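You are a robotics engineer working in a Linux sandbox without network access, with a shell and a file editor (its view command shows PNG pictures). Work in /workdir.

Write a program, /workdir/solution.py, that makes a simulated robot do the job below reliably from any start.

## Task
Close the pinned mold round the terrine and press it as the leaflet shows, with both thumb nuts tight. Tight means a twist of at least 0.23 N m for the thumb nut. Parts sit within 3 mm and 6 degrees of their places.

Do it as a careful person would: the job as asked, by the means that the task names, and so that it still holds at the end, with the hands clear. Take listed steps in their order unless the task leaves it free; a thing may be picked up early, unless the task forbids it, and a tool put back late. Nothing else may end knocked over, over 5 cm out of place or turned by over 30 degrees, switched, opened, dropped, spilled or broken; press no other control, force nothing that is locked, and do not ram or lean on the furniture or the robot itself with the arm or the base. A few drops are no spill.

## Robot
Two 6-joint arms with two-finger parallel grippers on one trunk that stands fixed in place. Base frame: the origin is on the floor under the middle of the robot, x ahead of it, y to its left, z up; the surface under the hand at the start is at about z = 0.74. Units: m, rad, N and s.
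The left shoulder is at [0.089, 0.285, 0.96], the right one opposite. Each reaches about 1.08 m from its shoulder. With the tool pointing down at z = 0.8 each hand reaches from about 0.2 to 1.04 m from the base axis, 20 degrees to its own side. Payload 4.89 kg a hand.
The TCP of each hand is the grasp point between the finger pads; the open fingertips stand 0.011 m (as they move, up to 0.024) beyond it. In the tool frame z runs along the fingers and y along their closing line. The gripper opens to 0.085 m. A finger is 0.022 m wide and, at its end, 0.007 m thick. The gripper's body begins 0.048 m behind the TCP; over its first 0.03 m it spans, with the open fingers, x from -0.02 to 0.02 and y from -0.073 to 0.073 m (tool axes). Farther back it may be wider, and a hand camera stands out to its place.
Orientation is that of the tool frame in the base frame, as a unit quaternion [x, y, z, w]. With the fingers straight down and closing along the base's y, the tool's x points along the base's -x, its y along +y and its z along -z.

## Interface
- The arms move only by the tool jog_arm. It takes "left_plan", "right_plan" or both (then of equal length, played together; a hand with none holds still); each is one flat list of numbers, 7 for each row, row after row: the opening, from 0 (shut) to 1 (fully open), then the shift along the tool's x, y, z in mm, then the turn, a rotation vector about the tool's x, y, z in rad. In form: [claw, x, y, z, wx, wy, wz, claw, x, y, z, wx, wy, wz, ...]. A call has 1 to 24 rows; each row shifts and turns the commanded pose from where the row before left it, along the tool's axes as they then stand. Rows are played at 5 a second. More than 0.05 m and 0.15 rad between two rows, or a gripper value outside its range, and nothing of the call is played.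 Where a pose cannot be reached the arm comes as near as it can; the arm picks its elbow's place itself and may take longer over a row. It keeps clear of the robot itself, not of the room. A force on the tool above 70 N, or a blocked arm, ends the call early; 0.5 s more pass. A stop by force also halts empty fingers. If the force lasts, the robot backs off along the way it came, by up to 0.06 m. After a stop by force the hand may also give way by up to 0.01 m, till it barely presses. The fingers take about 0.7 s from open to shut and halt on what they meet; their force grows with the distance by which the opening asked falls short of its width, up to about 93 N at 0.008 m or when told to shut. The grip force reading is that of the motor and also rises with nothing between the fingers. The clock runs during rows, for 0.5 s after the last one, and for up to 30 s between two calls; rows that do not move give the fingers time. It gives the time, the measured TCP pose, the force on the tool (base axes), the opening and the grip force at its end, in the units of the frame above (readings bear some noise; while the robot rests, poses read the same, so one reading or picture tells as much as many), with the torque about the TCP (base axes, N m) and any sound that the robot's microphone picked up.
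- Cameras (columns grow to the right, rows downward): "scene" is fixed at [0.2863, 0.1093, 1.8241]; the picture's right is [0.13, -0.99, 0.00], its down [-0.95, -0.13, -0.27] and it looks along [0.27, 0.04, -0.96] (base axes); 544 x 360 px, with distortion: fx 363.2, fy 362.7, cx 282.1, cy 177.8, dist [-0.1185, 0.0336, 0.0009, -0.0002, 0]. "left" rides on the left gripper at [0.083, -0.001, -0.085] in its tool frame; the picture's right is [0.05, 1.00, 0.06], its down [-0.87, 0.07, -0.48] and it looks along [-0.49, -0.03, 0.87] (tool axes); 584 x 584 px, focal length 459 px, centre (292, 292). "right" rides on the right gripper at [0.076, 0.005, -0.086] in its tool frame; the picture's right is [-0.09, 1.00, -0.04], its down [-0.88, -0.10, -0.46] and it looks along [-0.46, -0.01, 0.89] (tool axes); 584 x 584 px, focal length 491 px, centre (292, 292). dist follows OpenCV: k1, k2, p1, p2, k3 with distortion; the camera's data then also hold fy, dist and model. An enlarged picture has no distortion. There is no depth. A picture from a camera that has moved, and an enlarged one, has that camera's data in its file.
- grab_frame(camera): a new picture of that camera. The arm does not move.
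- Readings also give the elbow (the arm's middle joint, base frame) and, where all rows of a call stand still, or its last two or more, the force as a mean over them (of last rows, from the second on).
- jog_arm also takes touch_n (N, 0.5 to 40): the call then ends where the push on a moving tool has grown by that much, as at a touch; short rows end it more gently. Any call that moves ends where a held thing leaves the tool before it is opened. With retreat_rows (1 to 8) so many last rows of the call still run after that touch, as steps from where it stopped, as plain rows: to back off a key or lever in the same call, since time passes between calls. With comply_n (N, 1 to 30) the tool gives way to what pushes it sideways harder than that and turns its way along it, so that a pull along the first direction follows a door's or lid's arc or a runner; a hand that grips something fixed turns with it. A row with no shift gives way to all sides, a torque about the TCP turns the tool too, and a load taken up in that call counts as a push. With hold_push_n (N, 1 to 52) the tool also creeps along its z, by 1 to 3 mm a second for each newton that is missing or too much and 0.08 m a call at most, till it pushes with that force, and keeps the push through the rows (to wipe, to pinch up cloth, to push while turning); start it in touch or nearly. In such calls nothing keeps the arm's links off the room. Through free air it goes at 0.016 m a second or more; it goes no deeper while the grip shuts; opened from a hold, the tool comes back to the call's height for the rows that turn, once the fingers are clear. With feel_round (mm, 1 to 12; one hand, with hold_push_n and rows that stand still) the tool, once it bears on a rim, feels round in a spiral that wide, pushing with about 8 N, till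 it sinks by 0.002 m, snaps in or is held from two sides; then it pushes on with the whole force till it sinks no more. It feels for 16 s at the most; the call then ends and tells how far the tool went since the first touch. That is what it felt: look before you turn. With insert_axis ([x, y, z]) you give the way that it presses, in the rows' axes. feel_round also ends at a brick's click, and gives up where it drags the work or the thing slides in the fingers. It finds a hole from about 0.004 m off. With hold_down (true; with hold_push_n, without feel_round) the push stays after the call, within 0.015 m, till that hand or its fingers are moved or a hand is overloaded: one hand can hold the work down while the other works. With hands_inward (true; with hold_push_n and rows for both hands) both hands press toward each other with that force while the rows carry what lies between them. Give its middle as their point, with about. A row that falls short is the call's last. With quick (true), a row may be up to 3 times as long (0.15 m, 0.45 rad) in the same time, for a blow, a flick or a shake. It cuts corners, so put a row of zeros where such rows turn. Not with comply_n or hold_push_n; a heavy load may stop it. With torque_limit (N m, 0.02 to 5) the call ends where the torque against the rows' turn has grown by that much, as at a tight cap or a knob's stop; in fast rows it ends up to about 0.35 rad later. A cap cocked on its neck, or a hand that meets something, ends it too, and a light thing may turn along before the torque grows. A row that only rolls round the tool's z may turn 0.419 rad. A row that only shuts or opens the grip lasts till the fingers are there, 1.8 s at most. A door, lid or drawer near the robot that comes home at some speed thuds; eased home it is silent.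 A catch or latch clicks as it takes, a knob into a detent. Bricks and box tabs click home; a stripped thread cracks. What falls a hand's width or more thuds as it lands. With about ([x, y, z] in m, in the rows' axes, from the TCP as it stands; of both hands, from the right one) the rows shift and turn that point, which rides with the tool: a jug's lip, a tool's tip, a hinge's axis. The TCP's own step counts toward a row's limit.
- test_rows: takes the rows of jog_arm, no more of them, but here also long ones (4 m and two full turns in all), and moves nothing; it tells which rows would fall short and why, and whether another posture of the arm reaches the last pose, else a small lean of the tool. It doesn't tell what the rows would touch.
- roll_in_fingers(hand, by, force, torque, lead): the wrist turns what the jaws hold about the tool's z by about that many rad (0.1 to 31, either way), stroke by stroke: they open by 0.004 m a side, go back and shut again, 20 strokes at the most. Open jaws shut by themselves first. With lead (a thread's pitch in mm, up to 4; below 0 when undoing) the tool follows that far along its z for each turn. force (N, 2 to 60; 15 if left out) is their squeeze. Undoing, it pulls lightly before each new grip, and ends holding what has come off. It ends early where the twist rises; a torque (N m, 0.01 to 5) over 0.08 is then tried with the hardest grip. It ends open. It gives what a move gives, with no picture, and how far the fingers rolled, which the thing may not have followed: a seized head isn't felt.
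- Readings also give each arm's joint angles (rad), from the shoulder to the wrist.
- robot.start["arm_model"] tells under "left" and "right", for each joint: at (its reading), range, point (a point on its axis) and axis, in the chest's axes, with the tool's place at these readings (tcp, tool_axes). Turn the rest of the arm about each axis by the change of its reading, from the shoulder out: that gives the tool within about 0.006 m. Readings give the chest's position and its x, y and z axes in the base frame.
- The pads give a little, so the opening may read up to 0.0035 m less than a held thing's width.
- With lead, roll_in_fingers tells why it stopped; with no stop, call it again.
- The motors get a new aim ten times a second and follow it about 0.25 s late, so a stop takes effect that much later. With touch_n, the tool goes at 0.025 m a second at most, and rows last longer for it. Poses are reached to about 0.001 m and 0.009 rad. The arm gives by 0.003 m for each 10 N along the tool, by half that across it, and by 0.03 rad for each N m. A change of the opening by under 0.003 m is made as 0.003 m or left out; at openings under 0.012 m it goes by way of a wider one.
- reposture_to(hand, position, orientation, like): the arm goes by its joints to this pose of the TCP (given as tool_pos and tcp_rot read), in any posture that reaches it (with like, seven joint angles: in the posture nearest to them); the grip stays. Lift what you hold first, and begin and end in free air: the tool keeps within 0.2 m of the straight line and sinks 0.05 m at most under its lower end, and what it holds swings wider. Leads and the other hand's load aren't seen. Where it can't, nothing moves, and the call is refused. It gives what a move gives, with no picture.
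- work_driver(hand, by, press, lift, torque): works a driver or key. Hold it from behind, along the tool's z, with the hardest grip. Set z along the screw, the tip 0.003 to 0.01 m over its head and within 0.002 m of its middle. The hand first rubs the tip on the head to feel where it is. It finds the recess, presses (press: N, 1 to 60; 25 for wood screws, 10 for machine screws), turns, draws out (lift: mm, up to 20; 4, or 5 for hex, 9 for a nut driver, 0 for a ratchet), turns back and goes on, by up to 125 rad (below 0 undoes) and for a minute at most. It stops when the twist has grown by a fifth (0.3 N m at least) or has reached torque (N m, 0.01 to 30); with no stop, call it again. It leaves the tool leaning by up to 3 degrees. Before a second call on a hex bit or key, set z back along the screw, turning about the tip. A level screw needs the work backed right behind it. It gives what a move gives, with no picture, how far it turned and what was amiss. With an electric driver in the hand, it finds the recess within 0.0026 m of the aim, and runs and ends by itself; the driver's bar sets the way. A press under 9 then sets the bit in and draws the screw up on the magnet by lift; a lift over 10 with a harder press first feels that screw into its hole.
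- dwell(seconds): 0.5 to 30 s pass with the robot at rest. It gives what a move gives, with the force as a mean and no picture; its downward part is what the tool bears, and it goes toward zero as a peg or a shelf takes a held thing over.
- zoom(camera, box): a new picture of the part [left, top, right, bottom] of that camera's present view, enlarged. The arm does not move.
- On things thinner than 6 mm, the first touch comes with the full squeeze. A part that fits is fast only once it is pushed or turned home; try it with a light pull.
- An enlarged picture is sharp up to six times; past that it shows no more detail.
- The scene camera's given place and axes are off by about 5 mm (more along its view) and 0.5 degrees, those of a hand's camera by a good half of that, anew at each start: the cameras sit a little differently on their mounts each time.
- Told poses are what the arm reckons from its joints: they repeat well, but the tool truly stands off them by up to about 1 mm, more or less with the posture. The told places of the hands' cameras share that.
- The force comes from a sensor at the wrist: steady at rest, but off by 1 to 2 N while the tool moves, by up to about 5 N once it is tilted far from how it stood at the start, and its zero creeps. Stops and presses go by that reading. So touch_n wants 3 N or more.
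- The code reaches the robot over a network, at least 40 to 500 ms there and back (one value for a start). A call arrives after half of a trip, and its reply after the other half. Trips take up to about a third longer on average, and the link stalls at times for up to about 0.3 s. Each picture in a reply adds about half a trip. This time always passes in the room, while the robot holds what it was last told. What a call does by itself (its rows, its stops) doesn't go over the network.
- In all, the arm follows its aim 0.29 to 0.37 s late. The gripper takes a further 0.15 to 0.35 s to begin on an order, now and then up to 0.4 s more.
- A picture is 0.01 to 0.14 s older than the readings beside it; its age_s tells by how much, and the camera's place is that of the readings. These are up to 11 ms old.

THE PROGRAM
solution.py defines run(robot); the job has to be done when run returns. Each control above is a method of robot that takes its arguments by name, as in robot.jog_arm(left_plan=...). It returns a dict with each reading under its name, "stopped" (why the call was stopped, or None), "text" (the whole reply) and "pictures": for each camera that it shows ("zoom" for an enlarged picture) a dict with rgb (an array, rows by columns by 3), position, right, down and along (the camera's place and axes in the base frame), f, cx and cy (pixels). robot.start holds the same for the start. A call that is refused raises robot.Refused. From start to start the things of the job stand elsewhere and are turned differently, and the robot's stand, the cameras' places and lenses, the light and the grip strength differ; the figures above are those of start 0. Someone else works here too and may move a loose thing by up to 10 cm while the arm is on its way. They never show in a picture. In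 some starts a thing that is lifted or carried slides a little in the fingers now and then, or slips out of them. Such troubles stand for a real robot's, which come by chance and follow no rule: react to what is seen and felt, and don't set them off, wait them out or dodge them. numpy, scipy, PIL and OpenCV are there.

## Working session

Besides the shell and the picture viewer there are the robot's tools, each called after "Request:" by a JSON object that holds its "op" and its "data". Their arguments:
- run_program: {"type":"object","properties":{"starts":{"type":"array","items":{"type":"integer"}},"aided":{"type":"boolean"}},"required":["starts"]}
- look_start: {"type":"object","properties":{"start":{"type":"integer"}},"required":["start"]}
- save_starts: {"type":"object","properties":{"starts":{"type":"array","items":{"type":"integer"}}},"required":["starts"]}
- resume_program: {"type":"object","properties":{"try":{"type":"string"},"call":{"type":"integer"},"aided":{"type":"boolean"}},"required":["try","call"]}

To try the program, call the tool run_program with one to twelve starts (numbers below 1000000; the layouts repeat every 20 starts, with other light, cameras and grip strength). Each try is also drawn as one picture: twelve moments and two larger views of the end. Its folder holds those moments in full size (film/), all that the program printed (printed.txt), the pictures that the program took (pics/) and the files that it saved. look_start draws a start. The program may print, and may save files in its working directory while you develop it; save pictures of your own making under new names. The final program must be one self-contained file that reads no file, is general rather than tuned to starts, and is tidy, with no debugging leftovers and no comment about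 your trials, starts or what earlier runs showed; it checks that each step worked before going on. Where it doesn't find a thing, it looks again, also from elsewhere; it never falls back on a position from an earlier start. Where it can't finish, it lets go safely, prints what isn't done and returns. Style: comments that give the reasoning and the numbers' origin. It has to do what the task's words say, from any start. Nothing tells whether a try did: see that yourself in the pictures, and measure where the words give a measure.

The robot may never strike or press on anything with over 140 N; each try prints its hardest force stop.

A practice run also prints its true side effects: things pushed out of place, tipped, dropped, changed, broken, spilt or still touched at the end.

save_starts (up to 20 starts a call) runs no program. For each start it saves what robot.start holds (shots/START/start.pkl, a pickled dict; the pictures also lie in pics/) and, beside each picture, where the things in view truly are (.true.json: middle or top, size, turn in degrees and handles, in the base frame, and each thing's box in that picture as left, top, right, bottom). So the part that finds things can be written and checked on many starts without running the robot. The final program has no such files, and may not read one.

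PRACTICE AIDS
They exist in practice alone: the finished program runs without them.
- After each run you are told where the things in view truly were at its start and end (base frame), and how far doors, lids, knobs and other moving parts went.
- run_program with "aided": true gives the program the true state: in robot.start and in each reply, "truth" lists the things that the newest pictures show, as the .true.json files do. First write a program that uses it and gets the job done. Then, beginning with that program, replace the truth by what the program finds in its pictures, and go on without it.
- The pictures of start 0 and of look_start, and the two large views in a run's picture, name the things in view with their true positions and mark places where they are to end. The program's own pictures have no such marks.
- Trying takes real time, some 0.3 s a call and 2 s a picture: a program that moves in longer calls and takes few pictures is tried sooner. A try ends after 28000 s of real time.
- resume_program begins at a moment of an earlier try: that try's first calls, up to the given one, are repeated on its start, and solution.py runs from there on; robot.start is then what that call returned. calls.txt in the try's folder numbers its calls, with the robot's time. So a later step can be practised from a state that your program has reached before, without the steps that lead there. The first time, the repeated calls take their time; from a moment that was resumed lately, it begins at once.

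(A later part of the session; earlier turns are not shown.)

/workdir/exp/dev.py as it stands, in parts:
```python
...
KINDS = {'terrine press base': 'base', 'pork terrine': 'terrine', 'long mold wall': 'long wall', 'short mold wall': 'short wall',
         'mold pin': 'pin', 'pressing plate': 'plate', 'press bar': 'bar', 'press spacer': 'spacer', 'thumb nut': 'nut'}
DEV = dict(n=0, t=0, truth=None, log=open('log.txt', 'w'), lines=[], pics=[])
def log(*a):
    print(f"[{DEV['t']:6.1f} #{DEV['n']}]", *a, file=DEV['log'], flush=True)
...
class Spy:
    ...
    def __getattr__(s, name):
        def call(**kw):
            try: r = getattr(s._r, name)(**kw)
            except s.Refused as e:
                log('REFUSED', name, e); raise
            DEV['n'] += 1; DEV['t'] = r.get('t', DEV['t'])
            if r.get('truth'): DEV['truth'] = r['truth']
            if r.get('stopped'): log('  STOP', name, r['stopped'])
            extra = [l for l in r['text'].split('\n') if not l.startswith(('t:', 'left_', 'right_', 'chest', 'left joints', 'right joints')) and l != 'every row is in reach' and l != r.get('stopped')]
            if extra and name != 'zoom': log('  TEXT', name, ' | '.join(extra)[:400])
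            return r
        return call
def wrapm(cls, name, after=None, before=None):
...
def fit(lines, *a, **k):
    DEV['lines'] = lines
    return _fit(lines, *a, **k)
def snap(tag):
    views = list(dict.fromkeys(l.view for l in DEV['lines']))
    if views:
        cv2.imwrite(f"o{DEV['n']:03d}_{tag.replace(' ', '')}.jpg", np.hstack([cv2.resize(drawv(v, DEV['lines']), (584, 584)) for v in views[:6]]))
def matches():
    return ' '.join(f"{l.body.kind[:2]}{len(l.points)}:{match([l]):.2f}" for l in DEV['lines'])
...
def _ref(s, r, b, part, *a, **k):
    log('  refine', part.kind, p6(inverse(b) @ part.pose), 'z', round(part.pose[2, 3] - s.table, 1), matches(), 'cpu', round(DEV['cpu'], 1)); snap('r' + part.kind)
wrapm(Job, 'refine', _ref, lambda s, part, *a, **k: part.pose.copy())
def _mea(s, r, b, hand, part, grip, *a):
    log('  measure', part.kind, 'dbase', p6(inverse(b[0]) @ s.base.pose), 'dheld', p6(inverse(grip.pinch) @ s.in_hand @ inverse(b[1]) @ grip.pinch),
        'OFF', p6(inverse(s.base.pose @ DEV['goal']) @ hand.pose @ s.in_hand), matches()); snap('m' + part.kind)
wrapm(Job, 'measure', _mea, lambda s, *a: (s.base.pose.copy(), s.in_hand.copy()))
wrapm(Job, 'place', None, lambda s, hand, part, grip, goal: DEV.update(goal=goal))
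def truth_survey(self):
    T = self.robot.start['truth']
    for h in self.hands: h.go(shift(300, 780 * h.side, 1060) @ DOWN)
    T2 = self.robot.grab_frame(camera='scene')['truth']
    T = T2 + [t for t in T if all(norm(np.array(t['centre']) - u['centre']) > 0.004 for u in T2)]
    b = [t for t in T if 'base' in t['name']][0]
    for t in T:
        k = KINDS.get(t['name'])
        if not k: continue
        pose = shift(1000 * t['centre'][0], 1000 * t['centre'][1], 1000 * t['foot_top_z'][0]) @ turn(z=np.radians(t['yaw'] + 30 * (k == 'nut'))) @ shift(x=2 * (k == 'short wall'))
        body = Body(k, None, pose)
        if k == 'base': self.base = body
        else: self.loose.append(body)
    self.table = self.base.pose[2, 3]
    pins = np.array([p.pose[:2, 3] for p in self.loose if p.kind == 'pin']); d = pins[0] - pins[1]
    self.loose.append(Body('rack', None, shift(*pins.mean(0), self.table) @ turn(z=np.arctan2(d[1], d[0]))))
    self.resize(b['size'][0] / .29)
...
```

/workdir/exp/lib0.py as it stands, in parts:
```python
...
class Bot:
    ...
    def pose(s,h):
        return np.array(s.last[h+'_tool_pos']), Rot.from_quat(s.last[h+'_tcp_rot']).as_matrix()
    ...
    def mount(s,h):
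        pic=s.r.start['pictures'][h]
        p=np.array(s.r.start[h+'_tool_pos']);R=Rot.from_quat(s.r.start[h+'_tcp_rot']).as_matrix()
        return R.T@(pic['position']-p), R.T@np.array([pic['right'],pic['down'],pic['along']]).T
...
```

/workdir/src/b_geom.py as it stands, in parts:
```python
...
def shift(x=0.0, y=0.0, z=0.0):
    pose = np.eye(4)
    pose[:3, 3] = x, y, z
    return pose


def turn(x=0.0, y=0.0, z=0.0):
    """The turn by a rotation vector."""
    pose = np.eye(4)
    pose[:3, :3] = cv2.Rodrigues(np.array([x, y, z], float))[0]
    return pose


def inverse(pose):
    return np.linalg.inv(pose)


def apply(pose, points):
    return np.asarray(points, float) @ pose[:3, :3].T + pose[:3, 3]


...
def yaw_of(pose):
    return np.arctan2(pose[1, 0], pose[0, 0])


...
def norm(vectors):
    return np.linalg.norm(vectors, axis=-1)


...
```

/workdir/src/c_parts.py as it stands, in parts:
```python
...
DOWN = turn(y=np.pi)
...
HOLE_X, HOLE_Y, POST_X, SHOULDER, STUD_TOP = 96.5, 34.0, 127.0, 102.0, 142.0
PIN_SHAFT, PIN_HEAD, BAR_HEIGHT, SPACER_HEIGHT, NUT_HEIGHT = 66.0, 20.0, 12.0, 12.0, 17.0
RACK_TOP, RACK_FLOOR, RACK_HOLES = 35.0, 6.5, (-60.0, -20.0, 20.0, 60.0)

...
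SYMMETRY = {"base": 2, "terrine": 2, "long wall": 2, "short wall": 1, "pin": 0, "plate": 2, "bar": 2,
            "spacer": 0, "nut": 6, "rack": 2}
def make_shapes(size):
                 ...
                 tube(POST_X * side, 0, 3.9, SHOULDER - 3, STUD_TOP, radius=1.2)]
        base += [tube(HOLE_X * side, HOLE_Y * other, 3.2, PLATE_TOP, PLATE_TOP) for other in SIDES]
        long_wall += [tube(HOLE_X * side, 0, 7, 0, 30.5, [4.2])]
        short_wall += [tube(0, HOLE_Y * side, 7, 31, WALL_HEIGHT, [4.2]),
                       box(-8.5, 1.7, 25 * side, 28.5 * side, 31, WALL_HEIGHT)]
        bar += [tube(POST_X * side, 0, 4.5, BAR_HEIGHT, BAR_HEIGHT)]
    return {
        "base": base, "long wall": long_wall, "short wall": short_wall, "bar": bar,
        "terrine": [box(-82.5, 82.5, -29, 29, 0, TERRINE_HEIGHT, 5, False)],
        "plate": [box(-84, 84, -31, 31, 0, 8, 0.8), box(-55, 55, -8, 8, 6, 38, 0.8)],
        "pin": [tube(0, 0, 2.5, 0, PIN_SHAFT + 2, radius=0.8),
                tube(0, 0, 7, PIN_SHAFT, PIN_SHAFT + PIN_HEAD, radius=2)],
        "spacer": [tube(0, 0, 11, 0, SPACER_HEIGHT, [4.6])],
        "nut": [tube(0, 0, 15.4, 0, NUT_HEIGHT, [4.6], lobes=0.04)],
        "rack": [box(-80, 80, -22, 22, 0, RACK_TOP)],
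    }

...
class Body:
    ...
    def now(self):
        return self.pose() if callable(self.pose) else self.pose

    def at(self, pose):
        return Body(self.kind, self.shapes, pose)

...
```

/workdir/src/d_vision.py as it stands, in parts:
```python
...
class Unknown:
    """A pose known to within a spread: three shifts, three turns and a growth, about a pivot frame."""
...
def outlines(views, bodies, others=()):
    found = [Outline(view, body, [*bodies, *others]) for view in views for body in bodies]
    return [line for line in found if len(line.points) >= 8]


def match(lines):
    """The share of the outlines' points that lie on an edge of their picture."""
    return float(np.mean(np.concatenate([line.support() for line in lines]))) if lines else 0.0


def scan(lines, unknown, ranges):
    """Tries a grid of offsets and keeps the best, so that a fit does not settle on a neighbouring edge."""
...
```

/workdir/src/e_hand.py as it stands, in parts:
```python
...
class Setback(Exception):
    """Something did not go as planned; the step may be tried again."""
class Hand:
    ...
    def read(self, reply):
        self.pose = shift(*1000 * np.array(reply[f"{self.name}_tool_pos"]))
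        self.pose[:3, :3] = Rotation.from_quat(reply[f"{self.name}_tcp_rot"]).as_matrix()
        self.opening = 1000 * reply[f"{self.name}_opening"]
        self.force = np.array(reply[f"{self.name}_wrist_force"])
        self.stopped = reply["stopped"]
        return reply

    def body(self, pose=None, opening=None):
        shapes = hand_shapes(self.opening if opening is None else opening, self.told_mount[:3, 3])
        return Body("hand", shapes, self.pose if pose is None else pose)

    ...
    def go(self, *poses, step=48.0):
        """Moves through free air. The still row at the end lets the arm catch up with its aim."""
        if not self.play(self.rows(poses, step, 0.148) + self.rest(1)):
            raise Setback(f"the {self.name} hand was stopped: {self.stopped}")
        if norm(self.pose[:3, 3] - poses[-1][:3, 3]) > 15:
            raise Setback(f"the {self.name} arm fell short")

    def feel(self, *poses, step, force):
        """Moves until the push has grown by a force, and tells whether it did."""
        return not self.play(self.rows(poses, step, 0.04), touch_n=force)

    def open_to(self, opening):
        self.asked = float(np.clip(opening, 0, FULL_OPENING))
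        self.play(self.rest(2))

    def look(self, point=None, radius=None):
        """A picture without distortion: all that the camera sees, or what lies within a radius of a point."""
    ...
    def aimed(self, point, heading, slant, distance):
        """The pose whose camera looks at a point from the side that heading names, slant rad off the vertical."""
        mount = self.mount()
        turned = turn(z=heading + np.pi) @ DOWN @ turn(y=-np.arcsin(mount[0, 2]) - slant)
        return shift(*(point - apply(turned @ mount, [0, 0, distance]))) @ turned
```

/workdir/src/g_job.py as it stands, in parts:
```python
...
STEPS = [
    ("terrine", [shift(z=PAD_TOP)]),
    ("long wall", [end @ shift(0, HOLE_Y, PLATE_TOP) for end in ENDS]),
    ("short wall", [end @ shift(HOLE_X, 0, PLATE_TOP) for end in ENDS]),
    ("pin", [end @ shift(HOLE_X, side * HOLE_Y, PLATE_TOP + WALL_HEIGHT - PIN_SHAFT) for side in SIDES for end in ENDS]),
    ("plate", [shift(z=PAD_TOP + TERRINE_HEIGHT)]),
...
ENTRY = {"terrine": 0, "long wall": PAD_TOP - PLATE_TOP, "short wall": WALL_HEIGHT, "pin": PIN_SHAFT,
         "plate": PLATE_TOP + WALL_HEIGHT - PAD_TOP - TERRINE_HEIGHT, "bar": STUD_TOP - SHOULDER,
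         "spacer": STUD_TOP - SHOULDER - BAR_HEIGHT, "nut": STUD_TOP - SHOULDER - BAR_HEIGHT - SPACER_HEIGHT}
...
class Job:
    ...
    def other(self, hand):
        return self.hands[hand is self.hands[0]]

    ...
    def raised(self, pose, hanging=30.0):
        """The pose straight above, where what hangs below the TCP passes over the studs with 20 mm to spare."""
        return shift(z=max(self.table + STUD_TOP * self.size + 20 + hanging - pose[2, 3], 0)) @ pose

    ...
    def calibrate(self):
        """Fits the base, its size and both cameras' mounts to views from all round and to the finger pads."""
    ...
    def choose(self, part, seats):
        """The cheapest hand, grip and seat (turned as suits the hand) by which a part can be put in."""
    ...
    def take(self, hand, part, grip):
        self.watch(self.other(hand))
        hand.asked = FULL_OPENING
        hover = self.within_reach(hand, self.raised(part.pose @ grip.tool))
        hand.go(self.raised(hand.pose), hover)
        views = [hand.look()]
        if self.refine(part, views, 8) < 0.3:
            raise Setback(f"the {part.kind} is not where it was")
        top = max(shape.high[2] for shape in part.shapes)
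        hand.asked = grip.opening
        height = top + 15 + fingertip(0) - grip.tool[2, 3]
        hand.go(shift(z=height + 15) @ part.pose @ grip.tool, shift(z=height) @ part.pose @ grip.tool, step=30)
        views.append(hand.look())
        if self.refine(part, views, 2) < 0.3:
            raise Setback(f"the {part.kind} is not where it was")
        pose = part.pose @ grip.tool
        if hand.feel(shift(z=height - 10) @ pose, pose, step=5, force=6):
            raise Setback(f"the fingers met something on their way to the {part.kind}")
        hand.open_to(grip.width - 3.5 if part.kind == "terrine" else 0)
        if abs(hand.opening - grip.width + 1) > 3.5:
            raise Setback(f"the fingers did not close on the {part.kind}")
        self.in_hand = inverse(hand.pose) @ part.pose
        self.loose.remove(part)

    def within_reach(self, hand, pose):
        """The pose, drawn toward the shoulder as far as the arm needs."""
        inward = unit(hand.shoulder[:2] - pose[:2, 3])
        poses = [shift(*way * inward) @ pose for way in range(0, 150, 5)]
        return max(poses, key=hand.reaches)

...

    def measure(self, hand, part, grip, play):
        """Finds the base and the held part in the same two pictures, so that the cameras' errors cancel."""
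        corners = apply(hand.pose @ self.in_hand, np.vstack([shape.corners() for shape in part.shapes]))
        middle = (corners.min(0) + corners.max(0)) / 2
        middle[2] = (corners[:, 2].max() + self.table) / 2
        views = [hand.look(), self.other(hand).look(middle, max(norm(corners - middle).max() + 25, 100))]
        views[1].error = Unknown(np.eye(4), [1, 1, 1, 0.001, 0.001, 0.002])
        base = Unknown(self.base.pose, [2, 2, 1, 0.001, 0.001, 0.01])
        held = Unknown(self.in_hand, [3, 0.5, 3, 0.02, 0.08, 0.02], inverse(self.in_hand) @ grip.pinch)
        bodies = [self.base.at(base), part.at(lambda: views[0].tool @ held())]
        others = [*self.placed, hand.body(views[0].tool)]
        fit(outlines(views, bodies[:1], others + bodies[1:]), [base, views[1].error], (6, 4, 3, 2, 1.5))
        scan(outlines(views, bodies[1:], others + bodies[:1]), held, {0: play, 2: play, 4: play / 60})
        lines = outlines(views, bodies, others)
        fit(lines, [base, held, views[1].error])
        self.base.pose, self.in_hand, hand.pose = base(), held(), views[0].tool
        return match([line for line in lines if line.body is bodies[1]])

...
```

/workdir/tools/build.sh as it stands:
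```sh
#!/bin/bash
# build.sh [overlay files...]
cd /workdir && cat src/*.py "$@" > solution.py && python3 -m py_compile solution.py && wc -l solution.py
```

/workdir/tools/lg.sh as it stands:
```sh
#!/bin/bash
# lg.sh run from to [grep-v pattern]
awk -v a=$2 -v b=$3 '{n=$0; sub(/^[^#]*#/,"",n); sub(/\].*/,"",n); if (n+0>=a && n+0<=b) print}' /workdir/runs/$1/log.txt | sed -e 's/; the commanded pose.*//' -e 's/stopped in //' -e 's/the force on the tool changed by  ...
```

View /workdir/v/a.png

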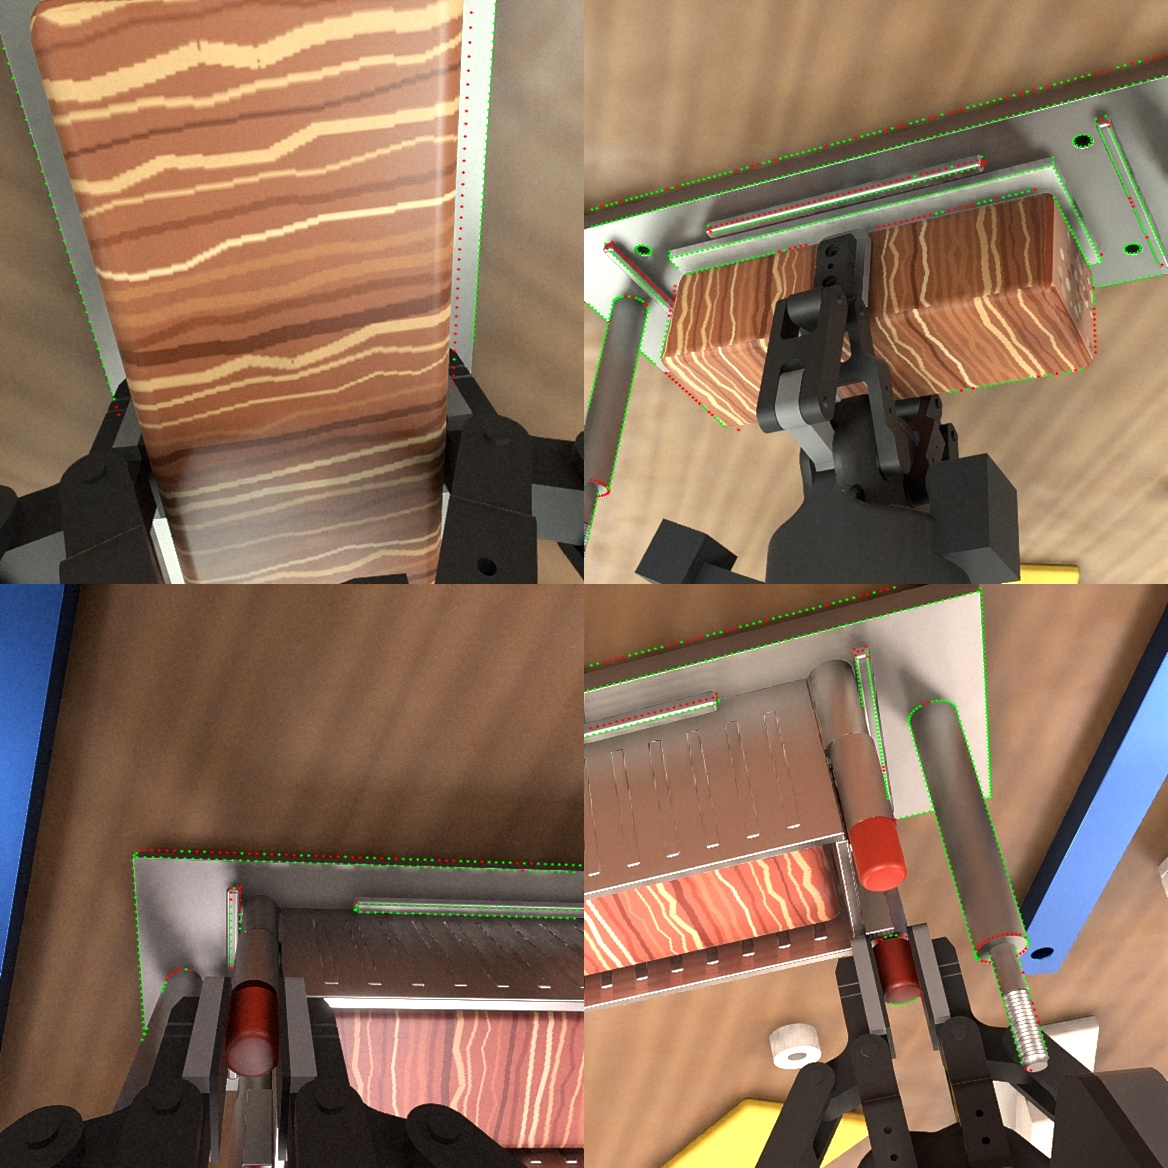

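```bash
cd /workdir && ls runs/010_start9/pics | grep png | head -14 | tr '\n' ' '; head -12 runs/010_start9/calls.txt | cut -c1-100
python3 - <<'EOF'
p='/workdir/src/g_job.py'; s=open(p).read()
a=s.index('    def measure(self'); 
s=s[:a]+'''    def views_of_mold(self, hand):
        views = [hand.look(), self.other(hand).look(apply(self.base.pose, [0, 0, 75]), 180 * self.size)]
        # The other arm's readings are off by up to 1 mm against this one's.
        views[1].error = Unknown(np.eye(4), [1, 1, 1, 0.001, 0.001, 0.002])
        return views

    def measure(self, hand, part, grip, play):
        """Finds the base and the held part in the same two pictures, so that the cameras' errors cancel."""
        views = self.views_of_mold(hand)
        base = Unknown(self.base.pose, [2, 2, 1, 0.0005, 0.0005, 0.005])
        held = Unknown(self.in_hand, [3, 0.5, 3, 0.02, 0.08, 0.02], inverse(self.in_hand) @ grip.pinch)
        bodies = [self.base.at(base), part.at(lambda: views[0].tool @ held())]
        others = [*self.placed, hand.body(views[0].tool)]
        fit(outlines(views, bodies[:1], others + bodies[1:]), [base, views[1].error], (6, 4, 3, 2, 1.5))
        scan(outlines(views, bodies[1:], others + bodies[:1]), held, {0: play, 2: play, 4: play / 60})
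        lines = outlines(views, bodies, others)
        fit(lines, [base, held, views[1].error])
        self.base.pose, self.in_hand, hand.pose = base(), held(), views[0].tool
        return match([line for line in lines if line.body is bodies[1]])

    def miss(self, hand, part, goal):
        """How far the held part's corners lie beside their places, and how high its foot is."""
        corners = np.vstack([shape.corners() for shape in part.shapes])
        off = inverse(self.base.pose @ goal) @ hand.pose @ self.in_hand
        if not SYMMETRY[part.kind]:
            off = off @ turn(z=-yaw_of(off))
        return norm((apply(off, corners) - corners)[:, :2]).max(), off[2, 3]

    def place(self, hand, part, grip, goal):
        def above(height, aside=(0, 0)):
            return self.base.pose @ shift(*aside, height) @ goal @ inverse(self.in_hand)

        hanging, entry = grip.tool[2, 3], self.size * ENTRY[part.kind]
        hand.go(shift(z=40) @ hand.pose, step=12)
        hand.go(shift(z=30) @ hand.pose, self.within_reach(hand, self.raised(hand.pose, hanging)),
                self.raised(above(0), hanging), above(entry + 30))
        self.measure(hand, part, grip, 6)
        height = entry
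        for aside in ((0, 0), (0, 0), (0, 0.8), (0, -0.8), (0.8, 0), (-0.8, 0), (0, 1.5), (0, -1.5)):
            for _ in range(3):
                hand.go(above(height + 10), above(height + 4), step=25)
                self.measure(hand, part, grip, 2)
                if self.miss(hand, part, goal)[0] < 1.5:
                    break
            if part.kind == "terrine":
                hand.feel(above(-1), step=1, force=3.5)
            elif part.kind == "nut":
                hand.feel(above(entry - 5, aside), step=1, force=4)
                break
            elif not hand.feel(above(max(height - 3, -3), aside), step=1.5, force=5):
                hand.feel(above(-5, aside), step=3, force=12)
            height = self.miss(hand, part, goal)[1]
            if height < 2:
                break
        else:
            raise Setback(f"the {part.kind} does not go in")
        if part.kind == "nut":
            for _ in range(6):
                reply = hand.read(self.robot.roll_in_fingers(hand=hand.name, by=31, force=20, torque=0.35, lead=1.25))
                self.views_of_mold(hand)
                if "twist" in reply["text"] or "tight" in reply["text"]:
                    break
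        else:
            hand.open_to(grip.width + 7)
        self.in_hand = None
        self.loose.remove(part)
        self.placed.append(part.at(lambda: self.base.pose @ goal))
        hand.go(shift(z=25) @ hand.pose, self.raised(hand.pose), step=25)
        self.inspect(hand, self.placed[-1])

    def inspect(self, hand, part):
        views = self.views_of_mold(hand)
        base = Unknown(self.base.pose, [2, 2, 1, 0.0005, 0.0005, 0.005])
        seat = Unknown(inverse(self.base.pose) @ part.now(), [1.5, 1.5, 1.5, 0.02, 0.02, 0.02 if part.kind != "nut" else 0.5])
        bodies = [self.base.at(base), part.at(lambda: base() @ seat())]
        others = [body for body in self.placed if body is not part] + [hand.body(views[0].tool)]
        fit(outlines(views, bodies[:1], others + bodies[1:]), [base, views[1].error], (6, 4, 3, 2, 1.5))
        lines = outlines(views, bodies, others)
        fit(lines, [base, seat, views[1].error])
        return seat.offset

    def assemble(self):
        self.survey()
        self.calibrate()
        for kind, seats in STEPS:
            for seat in seats:
                seat = seat.copy()
                seat[:3, 3] *= self.size
                for attempt in range(3):
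                    part = next(body for body in self.loose if body.kind == kind)
                    hand, grip, goal = self.choose(part, [seat])
                    try:
                        self.take(hand, part, grip)
                        self.place(hand, part, grip, goal)
                        break
                    except Setback as trouble:
                        print(trouble)
                        if self.recover(hand, part):
                            break


def run(robot):
    Job(robot).assemble()
'''
s=s.replace('''        self.in_hand = inverse(hand.pose) @ part.pose
        self.loose.remove(part)
''','''        self.in_hand = inverse(hand.pose) @ part.pose
''')
open(p,'w').write(s)

p='/workdir/src/c_parts.py'; s=open(p).read()
s=s.replace('TERRINE_HEIGHT, 5, False','TERRINE_HEIGHT, 3, False').replace('= 66.0, 20.0,','= 68.0, 18.0,').replace('35.0, 6.5, (','35.0, 6.0, (')
open(p,'w').write(s)

p='/workdir/exp/dev.py'; s=open(p).read()
s=s.replace('''            if r.get('truth'): DEV['truth'] = r['truth']
''','''            if r.get('truth'): DEV['truth'] = r['truth']
            if name == 'zoom':
                pic = dict(r['pictures']['zoom']); pic['rgb'] = cv2.imencode('.png', pic['rgb'])[1] if False else None
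                DEV['pic'] = dict(n=DEV['n'], pic=pic, truth=r.get('truth'))
''')
s=s.replace('''def snap(tag):
    views = list(dict.fromkeys(l.view for l in DEV['lines']))
''','''def vrec(v): return dict(v.rec, h=v.hand.name, opening=v.opening, told=v.hand.told_mount, mount=v.hand.mount(), error=v.error())
def record(**k):
    with open('rec.pkl', 'ab') as f: pickle.dump(k, f)
wrapm(View, '__init__', lambda s, *a: setattr(s, 'rec', DEV['pic']))
wrapm(Job, '__init__', lambda s, *a: DEV.update(job=s))
def snap(tag, **more):
    views = list(dict.fromkeys(l.view for l in DEV['lines'])); J = DEV['job']
    record(tag=tag, n=DEV['n'], views=[vrec(v) for v in views], size=J.size, table=J.table, base=J.base.pose,
           bodies=[(b.kind, b.now()) for b in dict.fromkeys(l.body for l in DEV['lines'])],
           placed=[(b.kind, b.now()) for b in J.placed], loose=[(b.kind, b.now()) for b in J.loose], **more)
''')
s=s.replace("snap('r' + part.kind)","snap('r' + part.kind, before=b)").replace("snap('m' + part.kind)","snap('m' + part.kind, before=b, pinch=grip.pinch, goal=DEV['goal'])")
s=s.replace("def truth_survey(self):",'''def near_truth(kind, p):
    ts = [t for t in DEV['truth'] or [] if KINDS.get(t['name']) == kind]
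    if not ts: return None
    t = min(ts, key=lambda t: norm(1000 * np.array(t['centre'][:2]) - p[:2]))
    return {k: t[k] for k in ('centre', 'yaw', 'tilt', 'foot_top_z') if k in t}
def _ins(s, r, b, hand, part):
    log('  INSPECT', part.kind, r[:3], (r[3:6] * 1000).round(0), matches(), 'want foot', round(part.now()[2, 3], 1), near_truth(part.kind, part.now()[:3, 3])); snap('i' + part.kind)
wrapm(Job, 'inspect', _ins)
wrapm(Job, 'miss', lambda s, r, *a: log('    miss', np.array(r)))
def truth_recover(self, hand, part):
    log('RECOVER at', hand.pose[:3, 3], 'w', hand.opening, 'from', part.pose[:3, 3])
    hand.open_to(hand.opening + 10); hand.go(self.raised(hand.pose)); hand.open_to(85)
    hand.look(); t = near_truth(part.kind, hand.pose[:3, 3])
    if t is None:
        self.other(hand).look(); t = near_truth(part.kind, hand.pose[:3, 3])
    log('RECOVER truth', part.kind, t); print('   now', part.kind, t)
    if t is None or t.get('tilt', 0) > 10 or norm(1000 * np.array(t['centre'][:2]) - self.base.pose[:2, 3]) < 130:
        self.loose.remove(part); return True
    k = part.kind
    part.pose = shift(1000 * t['centre'][0], 1000 * t['centre'][1], 1000 * t['foot_top_z'][0]) @ turn(z=np.radians(t['yaw'] + 30 * (k == 'nut'))) @ shift(x=2 * (k == 'short wall'))
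if not hasattr(Job, 'recover'): Job.recover = truth_recover
def truth_survey(self):''')
s=s.replace('''    T2 = self.robot.grab_frame(camera='scene')['truth']
    T = T2 + [t for t in T if all(norm(np.array(t['centre']) - u['centre']) > 0.004 for u in T2)]
''','''    views = []
    for h in self.hands:
        for x, y in ((480, 440), (630, 440), (620, 150), (480, 150), (340, 150), (340, 440)):
            h.go(h.aimed(np.array([x, y * h.side, 1200.]), np.pi, 0.3, 0)); views.append(h.look())
            T = T + [t for t in DEV['truth'] if all(norm(np.array(t['centre']) - u['centre']) > 0.004 for u in T)]
    record(tag='survey', views=[vrec(v) for v in views], truth=T)
''').replace("    for h in self.hands: h.go(shift(300, 780 * h.side, 1060) @ DOWN)\n","    for h in sorted(self.hands, key=lambda h: h.side * h.pose[1, 3])[::-1]: h.go(h.aimed(np.array([480, 440 * h.side, 1200.]), np.pi, 0.3, 0))\n")
s=s.replace("1000 * t['foot_top_z'][0]) @ turn(z=np.radians(t['yaw'] + 30 * (k == 'nut'))) @ shift(x=2 * (k == 'short wall'))\n        body","1000 * t['centre'][2] - 500 * t['size'][2]) @ turn(z=np.radians(t['yaw'] + 30 * (k == 'nut'))) @ shift(x=2 * (k == 'short wall'))\n        body")
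open(p,'w').write(s)
EOF
tools/build.sh exp/dev.py
```

```text
000_left.png 000_right.png 000_scene.png 004_scene.png 009_zoom.png 013_zoom.png 014_zoom.png 019_zoom.png 023_zoom.png 024_zoom.png 028_zoom.png 030_zoom.png 037_zoom.png 038_zoom.png 1 3.5 s jog_arm
2 7.2 s jog_arm
3 7.5 s grab_frame
4 12.0 s jog_arm
5 12.2 s test_rows
6 17.0 s jog_arm
7 17.2 s zoom
8 17.7 s test_rows
9 23.1 s jog_arm
10 23.3 s zoom
11 23.8 s zoom
12 27.1 s jog_arm
1020 solution.py
```

Request:
{"op": "run_program", "data": {"starts": [9,1,3,4], "aided": true}}

```text
start 9: the program ran to its end; ended at 156 s after 94 calls; force stops 0; side effects: none; picture: runs/011_start9/film.png
truly, at the start (base frame, m): terrine press base middle [0.439, -0.003, 0.801], turned -160.0 degrees; pork terrine middle [0.432, -0.289, 0.754], turned 91.0 degrees; long mold wall middle [0.535, 0.287, 0.761], turned -100.0 degrees; long mold wall middle [0.598, 0.289, 0.761], turned -85.0 degrees; short mold wall middle [0.737, 0.288, 0.761], turned 61.0 degrees; short mold wall middle [0.36, 0.314, 0.761], turned -68.0 degrees; mold pin middle [0.734, 0.063, 0.779], turned -101.0 degrees; mold pin middle [0.728, 0.023, 0.779], turned -101.0 degrees; mold pin middle [0.721, -0.016, 0.779], turned -101.0 degrees; mold pin middle [0.713, -0.056, 0.779], turned -101.0 degrees; pressing plate middle [0.704, -0.283, 0.749], turned -72.0 degrees; press bar middle [0.643, 0.012, 0.736], turned -87.0 degrees; press spacer middle [0.83, -0.294, 0.736], turned 80.0 degrees; press spacer middle [0.56, -0.199, 0.736], turned -48.0 degrees; thumb nut middle [0.823, 0.22, 0.739], turned -134.0 degrees; thumb nut middle [0.367, 0.169, 0.739], turned -41.0 degrees
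truly, at the end (base frame, m): terrine press base middle [0.439, -0.003, 0.801], turned -160.0 degrees; pork terrine middle [0.441, -0.002, 0.77], turned 20.0 degrees; long mold wall middle [0.45, -0.036, 0.771], turned -160.0 degrees; long mold wall middle [0.416, 0.072, 0.741], turned -160.0 degrees; short mold wall middle [0.737, 0.288, 0.761], turned 61.0 degrees; short mold wall middle [0.36, 0.314, 0.761], turned -68.0 degrees; mold pin middle [0.734, 0.063, 0.779], turned -101.0 degrees; mold pin middle [0.728, 0.023, 0.779], turned -101.0 degrees; mold pin middle [0.721, -0.016, 0.779], turned -101.0 degrees; mold pin middle [0.713, -0.056, 0.779], turned -101.0 degrees; pressing plate middle [0.704, -0.283, 0.749], turned -72.0 degrees; press bar middle [0.643, 0.012, 0.736], turned -87.0 degrees; press spacer middle [0.83, -0.294, 0.736], turned 80.0 degrees; press spacer middle [0.56, -0.199, 0.736], turned -48.0 degrees; thumb nut middle [0.823, 0.22, 0.739], turned -134.0 degrees; thumb nut middle [0.367, 0.169, 0.739], turned -41.0 degrees
the left arm fell short
File "solution.py", line 983, in truth_recover
    hand.open_to(hand.opening + 10); hand.go(self.raised(hand.pose)); hand.open_to(85)
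                                     ~~~~~~~^^^^^^^^^^^^^^^^^^^^^^^^
  File "solution.py", line 925, in g
    r = f(self, *a, **k)
  File "solution.py", line 542, in go
    raise Setback(f"the {self.name} arm fell short")
<run_path>.Setback: the left arm fell short

time 156.3 calls 94

start 1: the program ran to its end; ended at 744 s after 371 calls; force stops 0; side effects: none; picture: runs/011_start1/film.png
truly, at the start (base frame, m): terrine press base middle [0.447, -0.017, 0.825], turned 177.0 degrees; pork terrine middle [0.769, -0.442, 0.775], turned -14.0 degrees; long mold wall middle [0.517, 0.284, 0.782], turned -106.0 degrees; long mold wall middle [0.622, 0.218, 0.782], turned -93.0 degrees; short mold wall middle [0.833, 0.277, 0.782], turned -145.0 degrees; short mold wall middle [0.697, 0.227, 0.782], turned -60.0 degrees; mold pin middle [0.784, -0.022, 0.801], turned -93.0 degrees; mold pin middle [0.782, -0.065, 0.801], turned -93.0 degrees; mold pin middle [0.78, -0.108, 0.801], turned -93.0 degrees; mold pin middle [0.778, -0.15, 0.801], turned -93.0 degrees; pressing plate middle [0.447, -0.264, 0.777], turned -50.0 degrees; press bar middle [0.695, -0.002, 0.755], turned -95.0 degrees; press spacer middle [0.608, -0.139, 0.755], turned -114.0 degrees; press spacer middle [0.687, -0.277, 0.755], turned -53.0 degrees; thumb nut middle [0.769, -0.309, 0.758], turned 20.0 degrees; thumb nut middle [0.448, 0.162, 0.758], turned -69.0 degrees
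truly, at the end (base frame, m): terrine press base middle [0.447, -0.017, 0.825], turned 177.0 degrees; long mold wall middle [0.445, -0.053, 0.793], turned 176.0 degrees; long mold wall middle [0.449, 0.019, 0.793], turned -4.0 degrees; short mold wall middle [0.346, -0.01, 0.793], turned 176.0 degrees; short mold wall middle [0.548, -0.023, 0.793], turned -3.0 degrees; mold pin middle [0.342, -0.047, 0.799], turned -94.0 degrees; mold pin middle [0.552, 0.014, 0.799], turned -93.0 degrees; mold pin middle [0.347, 0.026, 0.799], turned -93.0 degrees; mold pin middle [0.548, -0.059, 0.799], turned -94.0 degrees; pressing plate middle [0.447, -0.017, 0.838], turned -3.0 degrees; press bar middle [0.447, -0.017, 0.865], turned 177.0 degrees; press spacer middle [0.311, -0.009, 0.877], turned -122.0 degrees; press spacer middle [0.583, -0.025, 0.878], turned -60.0 degrees; thumb nut middle [0.311, -0.009, 0.893], turned -152.0 degrees; thumb nut middle [0.659, 0.756, 0.765], turned 101.0 degrees; pin holder middle [0.78, -0.085, 0.767], turned -93.0 degrees
time 743.9 calls 371

start 3: the program ran to its end; ended at 1007 s after 390 calls; force stops 0; side effects: none; picture: runs/011_start3/film.png
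truly, at the start (base frame, m): terrine press base middle [0.509, -0.118, 0.819], turned 177.0 degrees; pork terrine middle [0.466, -0.328, 0.781], turned -29.0 degrees; long mold wall middle [0.571, 0.292, 0.779], turned -83.0 degrees; long mold wall middle [0.664, 0.305, 0.779], turned -70.0 degrees; short mold wall middle [0.496, 0.257, 0.779], turned -104.0 degrees; short mold wall middle [0.591, 0.063, 0.779], turned 104.0 degrees; mold pin middle [0.766, 0.161, 0.797], turned -70.0 degrees; mold pin middle [0.781, 0.124, 0.797], turned -70.0 degrees; mold pin middle [0.795, 0.087, 0.797], turned -70.0 degrees; mold pin middle [0.808, 0.049, 0.797], turned -70.0 degrees; pressing plate middle [0.785, -0.306, 0.767], turned -162.0 degrees; press bar middle [0.706, -0.067, 0.754], turned -98.0 degrees; press spacer middle [0.668, 0.039, 0.754], turned 54.0 degrees; press spacer middle [0.899, -0.278, 0.754], turned -108.0 degrees; thumb nut middle [0.813, -0.18, 0.757], turned -160.0 degrees; thumb nut middle [0.746, 0.287, 0.757], turned 113.0 degrees
truly, at the end (base frame, m): terrine press base middle [0.507, -0.115, 0.819], turned 178.0 degrees; long mold wall middle [0.507, -0.149, 0.789], turned -2.0 degrees; long mold wall middle [0.508, -0.081, 0.789], turned -2.0 degrees; short mold wall middle [0.413, -0.113, 0.789], turned 178.0 degrees; short mold wall middle [0.602, -0.118, 0.789], turned -1.0 degrees; mold pin middle [0.41, -0.147, 0.795], turned -63.0 degrees; mold pin middle [0.605, -0.084, 0.795], turned -61.0 degrees; mold pin middle [0.412, -0.079, 0.795], turned -61.0 degrees; mold pin middle [0.603, -0.153, 0.795], turned -62.0 degrees; pressing plate middle [0.507, -0.115, 0.831], turned 178.0 degrees; press bar middle [0.508, -0.115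, 0.856], turned 178.0 degrees; press spacer middle [0.38, -0.111, 0.868], turned 60.0 degrees; press spacer middle [0.634, -0.119, 0.868], turned -94.0 degrees; thumb nut middle [0.38, -0.112, 0.883], turned -104.0 degrees; thumb nut middle [0.634, -0.119, 0.883], turned -84.0 degrees; small yellow board middle [0.554, -0.379, 0.753], turned -53.0 degrees
time 1006.6 calls 390

start 4: the program ran to its end; ended at 758 s after 390 calls; force stops 0; side effects: press nut0 on the floor; picture: runs/011_start4/film.png
truly, at the start (base frame, m): terrine press base middle [0.457, 0.057, 0.805], turned -152.0 degrees; pork terrine middle [0.492, -0.161, 0.767], turned 133.0 degrees; long mold wall middle [0.503, 0.345, 0.767], turned -43.0 degrees; long mold wall middle [0.649, 0.323, 0.767], turned -95.0 degrees; short mold wall middle [0.691, 0.303, 0.767], turned 8.0 degrees; short mold wall middle [0.833, 0.4, 0.767], turned 87.0 degrees; mold pin middle [0.794, 0.083, 0.784], turned -88.0 degrees; mold pin middle [0.795, 0.045, 0.784], turned -88.0 degrees; mold pin middle [0.796, 0.007, 0.784], turned -88.0 degrees; mold pin middle [0.797, -0.031, 0.784], turned -88.0 degrees; pressing plate middle [0.704, -0.318, 0.755], turned -100.0 degrees; press bar middle [0.638, 0.05, 0.743], turned -82.0 degrees; press spacer middle [0.693, 0.041, 0.743], turned -99.0 degrees; press spacer middle [0.778, -0.088, 0.743], turned -84.0 degrees; thumb nut middle [0.737, 0.238, 0.745], turned 73.0 degrees; thumb nut middle [0.897, -0.285, 0.745], turned 50.0 degrees
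truly, at the end (base frame, m): terrine press base middle [0.457, 0.057, 0.805], turned -152.0 degrees; long mold wall middle [0.472, 0.029, 0.776], turned 29.0 degrees; long mold wall middle [0.441, 0.085, 0.776], turned -152.0 degrees; short mold wall middle [0.378, 0.014, 0.776], turned -151.0 degrees; short mold wall middle [0.535, 0.1, 0.776], turned 29.0 degrees; mold pin middle [0.391, -0.015, 0.782], turned -60.0 degrees; mold pin middle [0.522, 0.129, 0.782], turned -59.0 degrees; mold pin middle [0.36, 0.041, 0.782], turned -92.0 degrees; mold pin middle [0.553, 0.073, 0.782], turned -92.0 degrees; pressing plate middle [0.457, 0.057, 0.816], turned -152.0 degrees; press bar middle [0.457, 0.057, 0.84], turned -152.0 degrees; press spacer middle [0.351, 0.0, 0.851], turned -91.0 degrees; press spacer middle [0.563, 0.114, 0.851], turned -91.0 degrees; thumb nut middle [-6.505, 2.032, 0.013], turned 168.0 degrees; thumb nut middle [0.563, 0.114, 0.865], turned 72.0 degrees; pin holder middle [0.795, 0.026, 0.753], turned -88.0 degrees
time 757.2 calls 390
```

```bash
cd /workdir; tools/lg.sh 011_start9 72 95 'refine|STOP.*touch|^ *File|^ *[~^]' | grep '^\[' | sed -e 's/dbase.*dheld/dheld/' | cut -c1-260; for s in 1 3 4; do echo == $s; n=$(grep -m1 'CHOOSE nut' runs/011_start$s/log.txt | sed 's/.*#\([0-9]*\)\].*/\1/'); grep -E 'TEXT roll|STOP roll' runs/011_start$s/log.txt | cut -c1-330 | awk 'NR<=12' | sed 's/TEXT roll_in_fingers//' | cut -c1-200; done
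```

```text
[#72] go l [534 286 848] err [-0.2 -0.1 -0.5] [1 -2 -3] F [-0.7 0.2 -2.1] w 3.9 
[#73] go l [451 -35 854] err [-0.01 -0.37 1.87] [-6 -3 0] F [-0.2 0.2 -1.3] w 3.9 
[#75] measure long wall dheld [-1.68 0.08 0.79] [-18 -0 1] OFF [-2.37 0.36 36.14] [-12 2 1] ba208:0.86 lo66:0.73 ba590:0.74 lo279:0.75
[#76] go l [449 -34 827] err [0.47 0.37 -0.01] [5 0 3] F [-0.6 -0.1 -1.4] w 3.9 
[#78] measure long wall dheld [-0.18 0.02 -0.06] [2 1 -1] OFF [-0.3 -0.5 9.89] [-2 -3 2] ba143:0.83 lo64:0.70 ba582:0.74 lo275:0.74
[#78] miss [0.79 9.89]
[#79] feel l [449 -34 820] err [0.09 0.37 -0.23] [-2 -4 1] F [-1.1 1.7 -1.5] w 3.9 
[#80] feel l [449 -35 818] err [0.29 -1.03 5.33] [3 3 1] F [-0.2 1.2 0.5] w 3.9 True
[#80] miss [1.13 0.33]
[#81] open_to 10.6 -> 10.8 F [0.2 0.7 0.3]
[#82] go l [449 -35 920] err [-0.3 0.4 0.25] [-0 0 -0] F [0.1 0.3 -0.4] w 10.8 
[#84] INSPECT long wall [0.24 0.04 -0.26] [-5 2 -3] ba261:0.82 lo143:0.64 ba524:0.76 lo251:0.70 want foot 737.2 {'centre': [0.45, -0.036, 0.771], 'yaw': -160.0, 'tilt': 0, 'foot_top_z': [0.74, 0.802]}
[#84] CHOOSE long wall [598 289 730] left lean 0 at [0 -0 79.11] goal [-0 -33.78 9.94] cpu 0.0
[#85] go l [598 289 919] err [0.4 -0.1 -1.35] [-3 -3 -7] F [-0.3 -0.3 -0.2] w 85.1 
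[#87] go l [597 288 830] err [-0.03 -0.8 0.2 ] [-1 1 -1] F [0 0.1 0.1] w 15.6 
[#89] feel l [598 289 808] err [0.6 0.09 -0.06] [-0 -2 -1] F [0.3 0.4 0.2] w 15.6 
[#90] open_to 0 -> 3.9 F [0 0.4 0.7]
[#91] go l [598 289 848] err [-0.1 0 0.2] [1 1 -0] F [0.2 0.4 -1.8] w 3.9 
[#92] RECOVER at [431.3 25.5 870.8] w 3.9 from [596.84 288.51 728.45]
[#93] open_to 13.9 -> 14.0 F [-0.1 -0.2 -0.4]
[#94] Traceback (most recent call last):
== 1
[ 534.5 #324]    fingers rolled: 16.057 | strokes: 6
[ 604.6 #327]    fingers rolled: 15.708 | strokes: 6
[ 682.5 #330]   STOP roll_in_fingers the twist at the wrist rose to the torque asked for
[ 682.5 #330]    fingers rolled: 14.765 | strokes: 7 | stopped: the twist at the wrist rose to the torque asked for
[ 729.1 #351]   STOP roll_in_fingers the grip shut on nothing
[ 729.1 #351]    heard: thud | fingers rolled: 1.571 | strokes: 2 | stopped: the grip shut on nothing
[ 731.7 #354]   STOP roll_in_fingers the jaws are shut, and hold nothing
[ 731.7 #354]    fingers rolled: 0.0 | strokes: 0 | stopped: the jaws are shut, and hold nothing
[ 734.2 #357]   STOP roll_in_fingers the jaws are shut, and hold nothing
[ 734.2 #357]    fingers rolled: 0.0 | strokes: 0 | stopped: the jaws are shut, and hold nothing
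[ 736.9 #360]   STOP roll_in_fingers the jaws are shut, and hold nothing
[ 736.9 #360]    fingers rolled: 0.0 | strokes: 0 | stopped: the jaws are shut, and hold nothing
== 3
[ 523.6 #343]    fingers rolled: 16.232 | strokes: 6
[ 593.7 #346]    fingers rolled: 15.708 | strokes: 6
[ 663.8 #349]    fingers rolled: 15.708 | strokes: 6
[ 689.0 #352]   STOP roll_in_fingers the twist at the wrist rose to the torque asked for
[ 689.0 #352]    fingers rolled: 1.431 | strokes: 3 | stopped: the twist at the wrist rose to the torque asked for
[ 774.9 #373]    fingers rolled: 7.103 | strokes: 6
[ 837.7 #376]    fingers rolled: 13.439 | strokes: 5
[ 910.0 #379]    fingers rolled: 12.235 | strokes: 6
[ 985.6 #382]    fingers rolled: 9.338 | strokes: 7
[1004.7 #385]   STOP roll_in_fingers the twist at the wrist rose to the torque asked for
[1004.7 #385]    fingers rolled: 0.698 | strokes: 2 | stopped: the twist at the wrist rose to the torque asked for
== 4
[ 543.6 #343]   STOP roll_in_fingers the grip shut on nothing
[ 543.6 #343]    heard: thud, thud, thud | fingers rolled: 2.269 | strokes: 2 | stopped: the grip shut on nothing
[ 546.6 #346]   STOP roll_in_fingers the jaws are shut, and hold nothing
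[ 546.6 #346]    fingers rolled: 0.0 | strokes: 0 | stopped: the jaws are shut, and hold nothing
[ 549.7 #349]   STOP roll_in_fingers the jaws are shut, and hold nothing
[ 549.7 #349]    fingers rolled: 0.0 | strokes: 0 | stopped: the jaws are shut, and hold nothing
[ 552.7 #352]   STOP roll_in_fingers the jaws are shut, and hold nothing
[ 552.7 #352]    fingers rolled: 0.0 | strokes: 0 | stopped: the jaws are shut, and hold nothing
[ 555.6 #355]   STOP roll_in_fingers the jaws are shut, and hold nothing
[ 555.6 #355]    fingers rolled: 0.0 | strokes: 0 | stopped: the jaws are shut, and hold nothing
[ 558.7 #358]   STOP roll_in_fingers the jaws are shut, and hold nothing
[ 558.7 #358]    fingers rolled: 0.0 | strokes: 0 | stopped: the jaws are shut, and hold nothing
```

```bash
cd /workdir && ls runs/011_start9/film; tail -5 runs/011_start9/calls.txt; grep -E '#(6[6-9]|7[0-9])\]' runs/010_start9/log.txt | grep -E ' go ' | cut -c1-120; grep -E ' go r' runs/011_start9/log.txt | tail -1 | cut -c1-120; grep -E ' go r' runs/010_start9/log.txt | sed -n 12,14p| cut -c1-120; tools/lg.sh 011_start1 334 351 'refine|STOP.*touch' | sed -e 's/dbase.*dheld/dheld/' | cut -c1-200
```

```text
00_0s.png
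01_11s.png
02_25s.png
03_38s.png
04_57s.png
05_70s.png
06_86s.png
07_98s.png
08_116s.png
09_129s.png
10_148s.png
11_156s.png
90 145.8 s jog_arm
91 147.8 s jog_arm
92 151.9 s jog_arm
93 155.0 s jog_arm
94 156.3 s jog_arm
[ 121.6 #67]     go l [597. 288. 829.] err [-0.18 -0.43 -0.29] [1. 2. 5.] F [-0.1  0.1  0.3] w 15.2 
[ 128.2 #71]     go l [597. 289. 848.] err [ 0.  -0.1  0.1] [-0. -0. -3.] F [-0.1  0.2 -2.2] w 3.9 
[ 131.7 #72]     go l [427.  29. 967.] err [-0.18 -0.51 -1.65] [ 6. -2. -2.] F [ 0.4  0.7 -1.3] w 3.9 
[ 135.3 #75]     go l [427.  30. 830.] err [ 0.1  -0.14  0.23] [ 0.  5. -0.] F [-0.1  0.3 -0.7] w 3.9 
[ 103.3 #65]     go r [ 554. -296. 1040.] err [-0.26 -0.22  0.71] [ 1.  2. -7.] F [ 0.5  1.3 -0.5] w 85.1 
[  76.4 #41]     go r [439.  -2. 920.] err [-1.2   0.2   0.32] [-5. -7.  0.] F [ 0.2  0.6 -0.3] w 65.1 
[  80.6 #42]     go r [ 554. -296. 1039.] err [-0.22 -0.08 -0.25] [ 2. -2. -4.] F [ 0.5  0.5 -0.5] w 85.1 
[ 297.4 #167]     go r [721. -16. 919.] err [-0.1  -0.1  -0.98] [-1. -2. -1.] F [0.2 0.4 0. ] w 85.1 
[#335] INSPECT nut [0.19 0.14 0.3 ] [-6 2 37] ba210:0.81 nu122:0.48 ba411:0.73 nu21:0.31 want foot 882.8 {'centre': [0.311, -0.009, 0.893], 'yaw': -152.0, 'tilt': 0, 'foot_top_z': [0.884, 0.902]}
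[#335] CHOOSE nut [448 162 749] left lean 0 at [-0 0 26.57] goal [-135.87 0 134.8 ] cpu 0.0
[#336] go r [396 -320 1046] err [0.15 0.27 0.2 ] [-2 -2 -1] F [-1.5 0.8 0.5] w 85.2 
[#337] go l [448 161 950] err [-0.3 -0.9 -0.22] [1 -6 3] F [-0.1 -0.1 0.2] w 85.2 
[#339] go l [447 163 807] err [-0.65 0.87 -0.22] [2 3 -5] F [0.1 -0.3 0.1] w 45.2 
[#341] feel l [447 163 778] err [-0.22 -0.21 0.01] [-6 5 2] F [-0.1 -0.3 0.5] w 45.2 
[#342] open_to 0 -> 34.0 F [0 -0.2 0.6]
[#343] go l [447 163 818] err [-0.1 0 0.4] [-0 0 -0] F [-0.1 -0.4 -0.7] w 34.0 
[#344] go l [582 -24 957] err [-1.08 -0.81 -0.17] [-0 -2 1] F [-0.1 -0.1 -0.6] w 34.0 
[#346] measure nut dheld [-2.75 0.02 3.71] [19 -75 -2] OFF [2.69 -2.53 42.82] [-53 -55 -0] ba280:0.77 nu120:0.47 ba436:0.75 nu16:0.24
[#347] go l [582 -23 935] err [0.22 -0.01 0.11] [-1 -1 -1] F [0.2 -0.5 0 ] w 34.0 
[#349] measure nut dheld [-0.74 0.11 1.07] [12 -1 6] OFF [0.63 -0.33 19.49] [-12 6 -6] ba273:0.80 nu120:0.54 ba426:0.76 nu37:0.17
[#349] miss [0.85 19.49]
[#350] feel l [582 -23 929] err [0.31 -1.09 2.01] [1 0 -3] F [0.4 -1.3 0.2] w 34.0 True
[#351] STOP roll_in_fingers the grip shut on nothing
[#351] TEXT roll_in_fingers heard: thud | fingers rolled: 1.571 | strokes: 2 | stopped: the grip shut on nothing
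```

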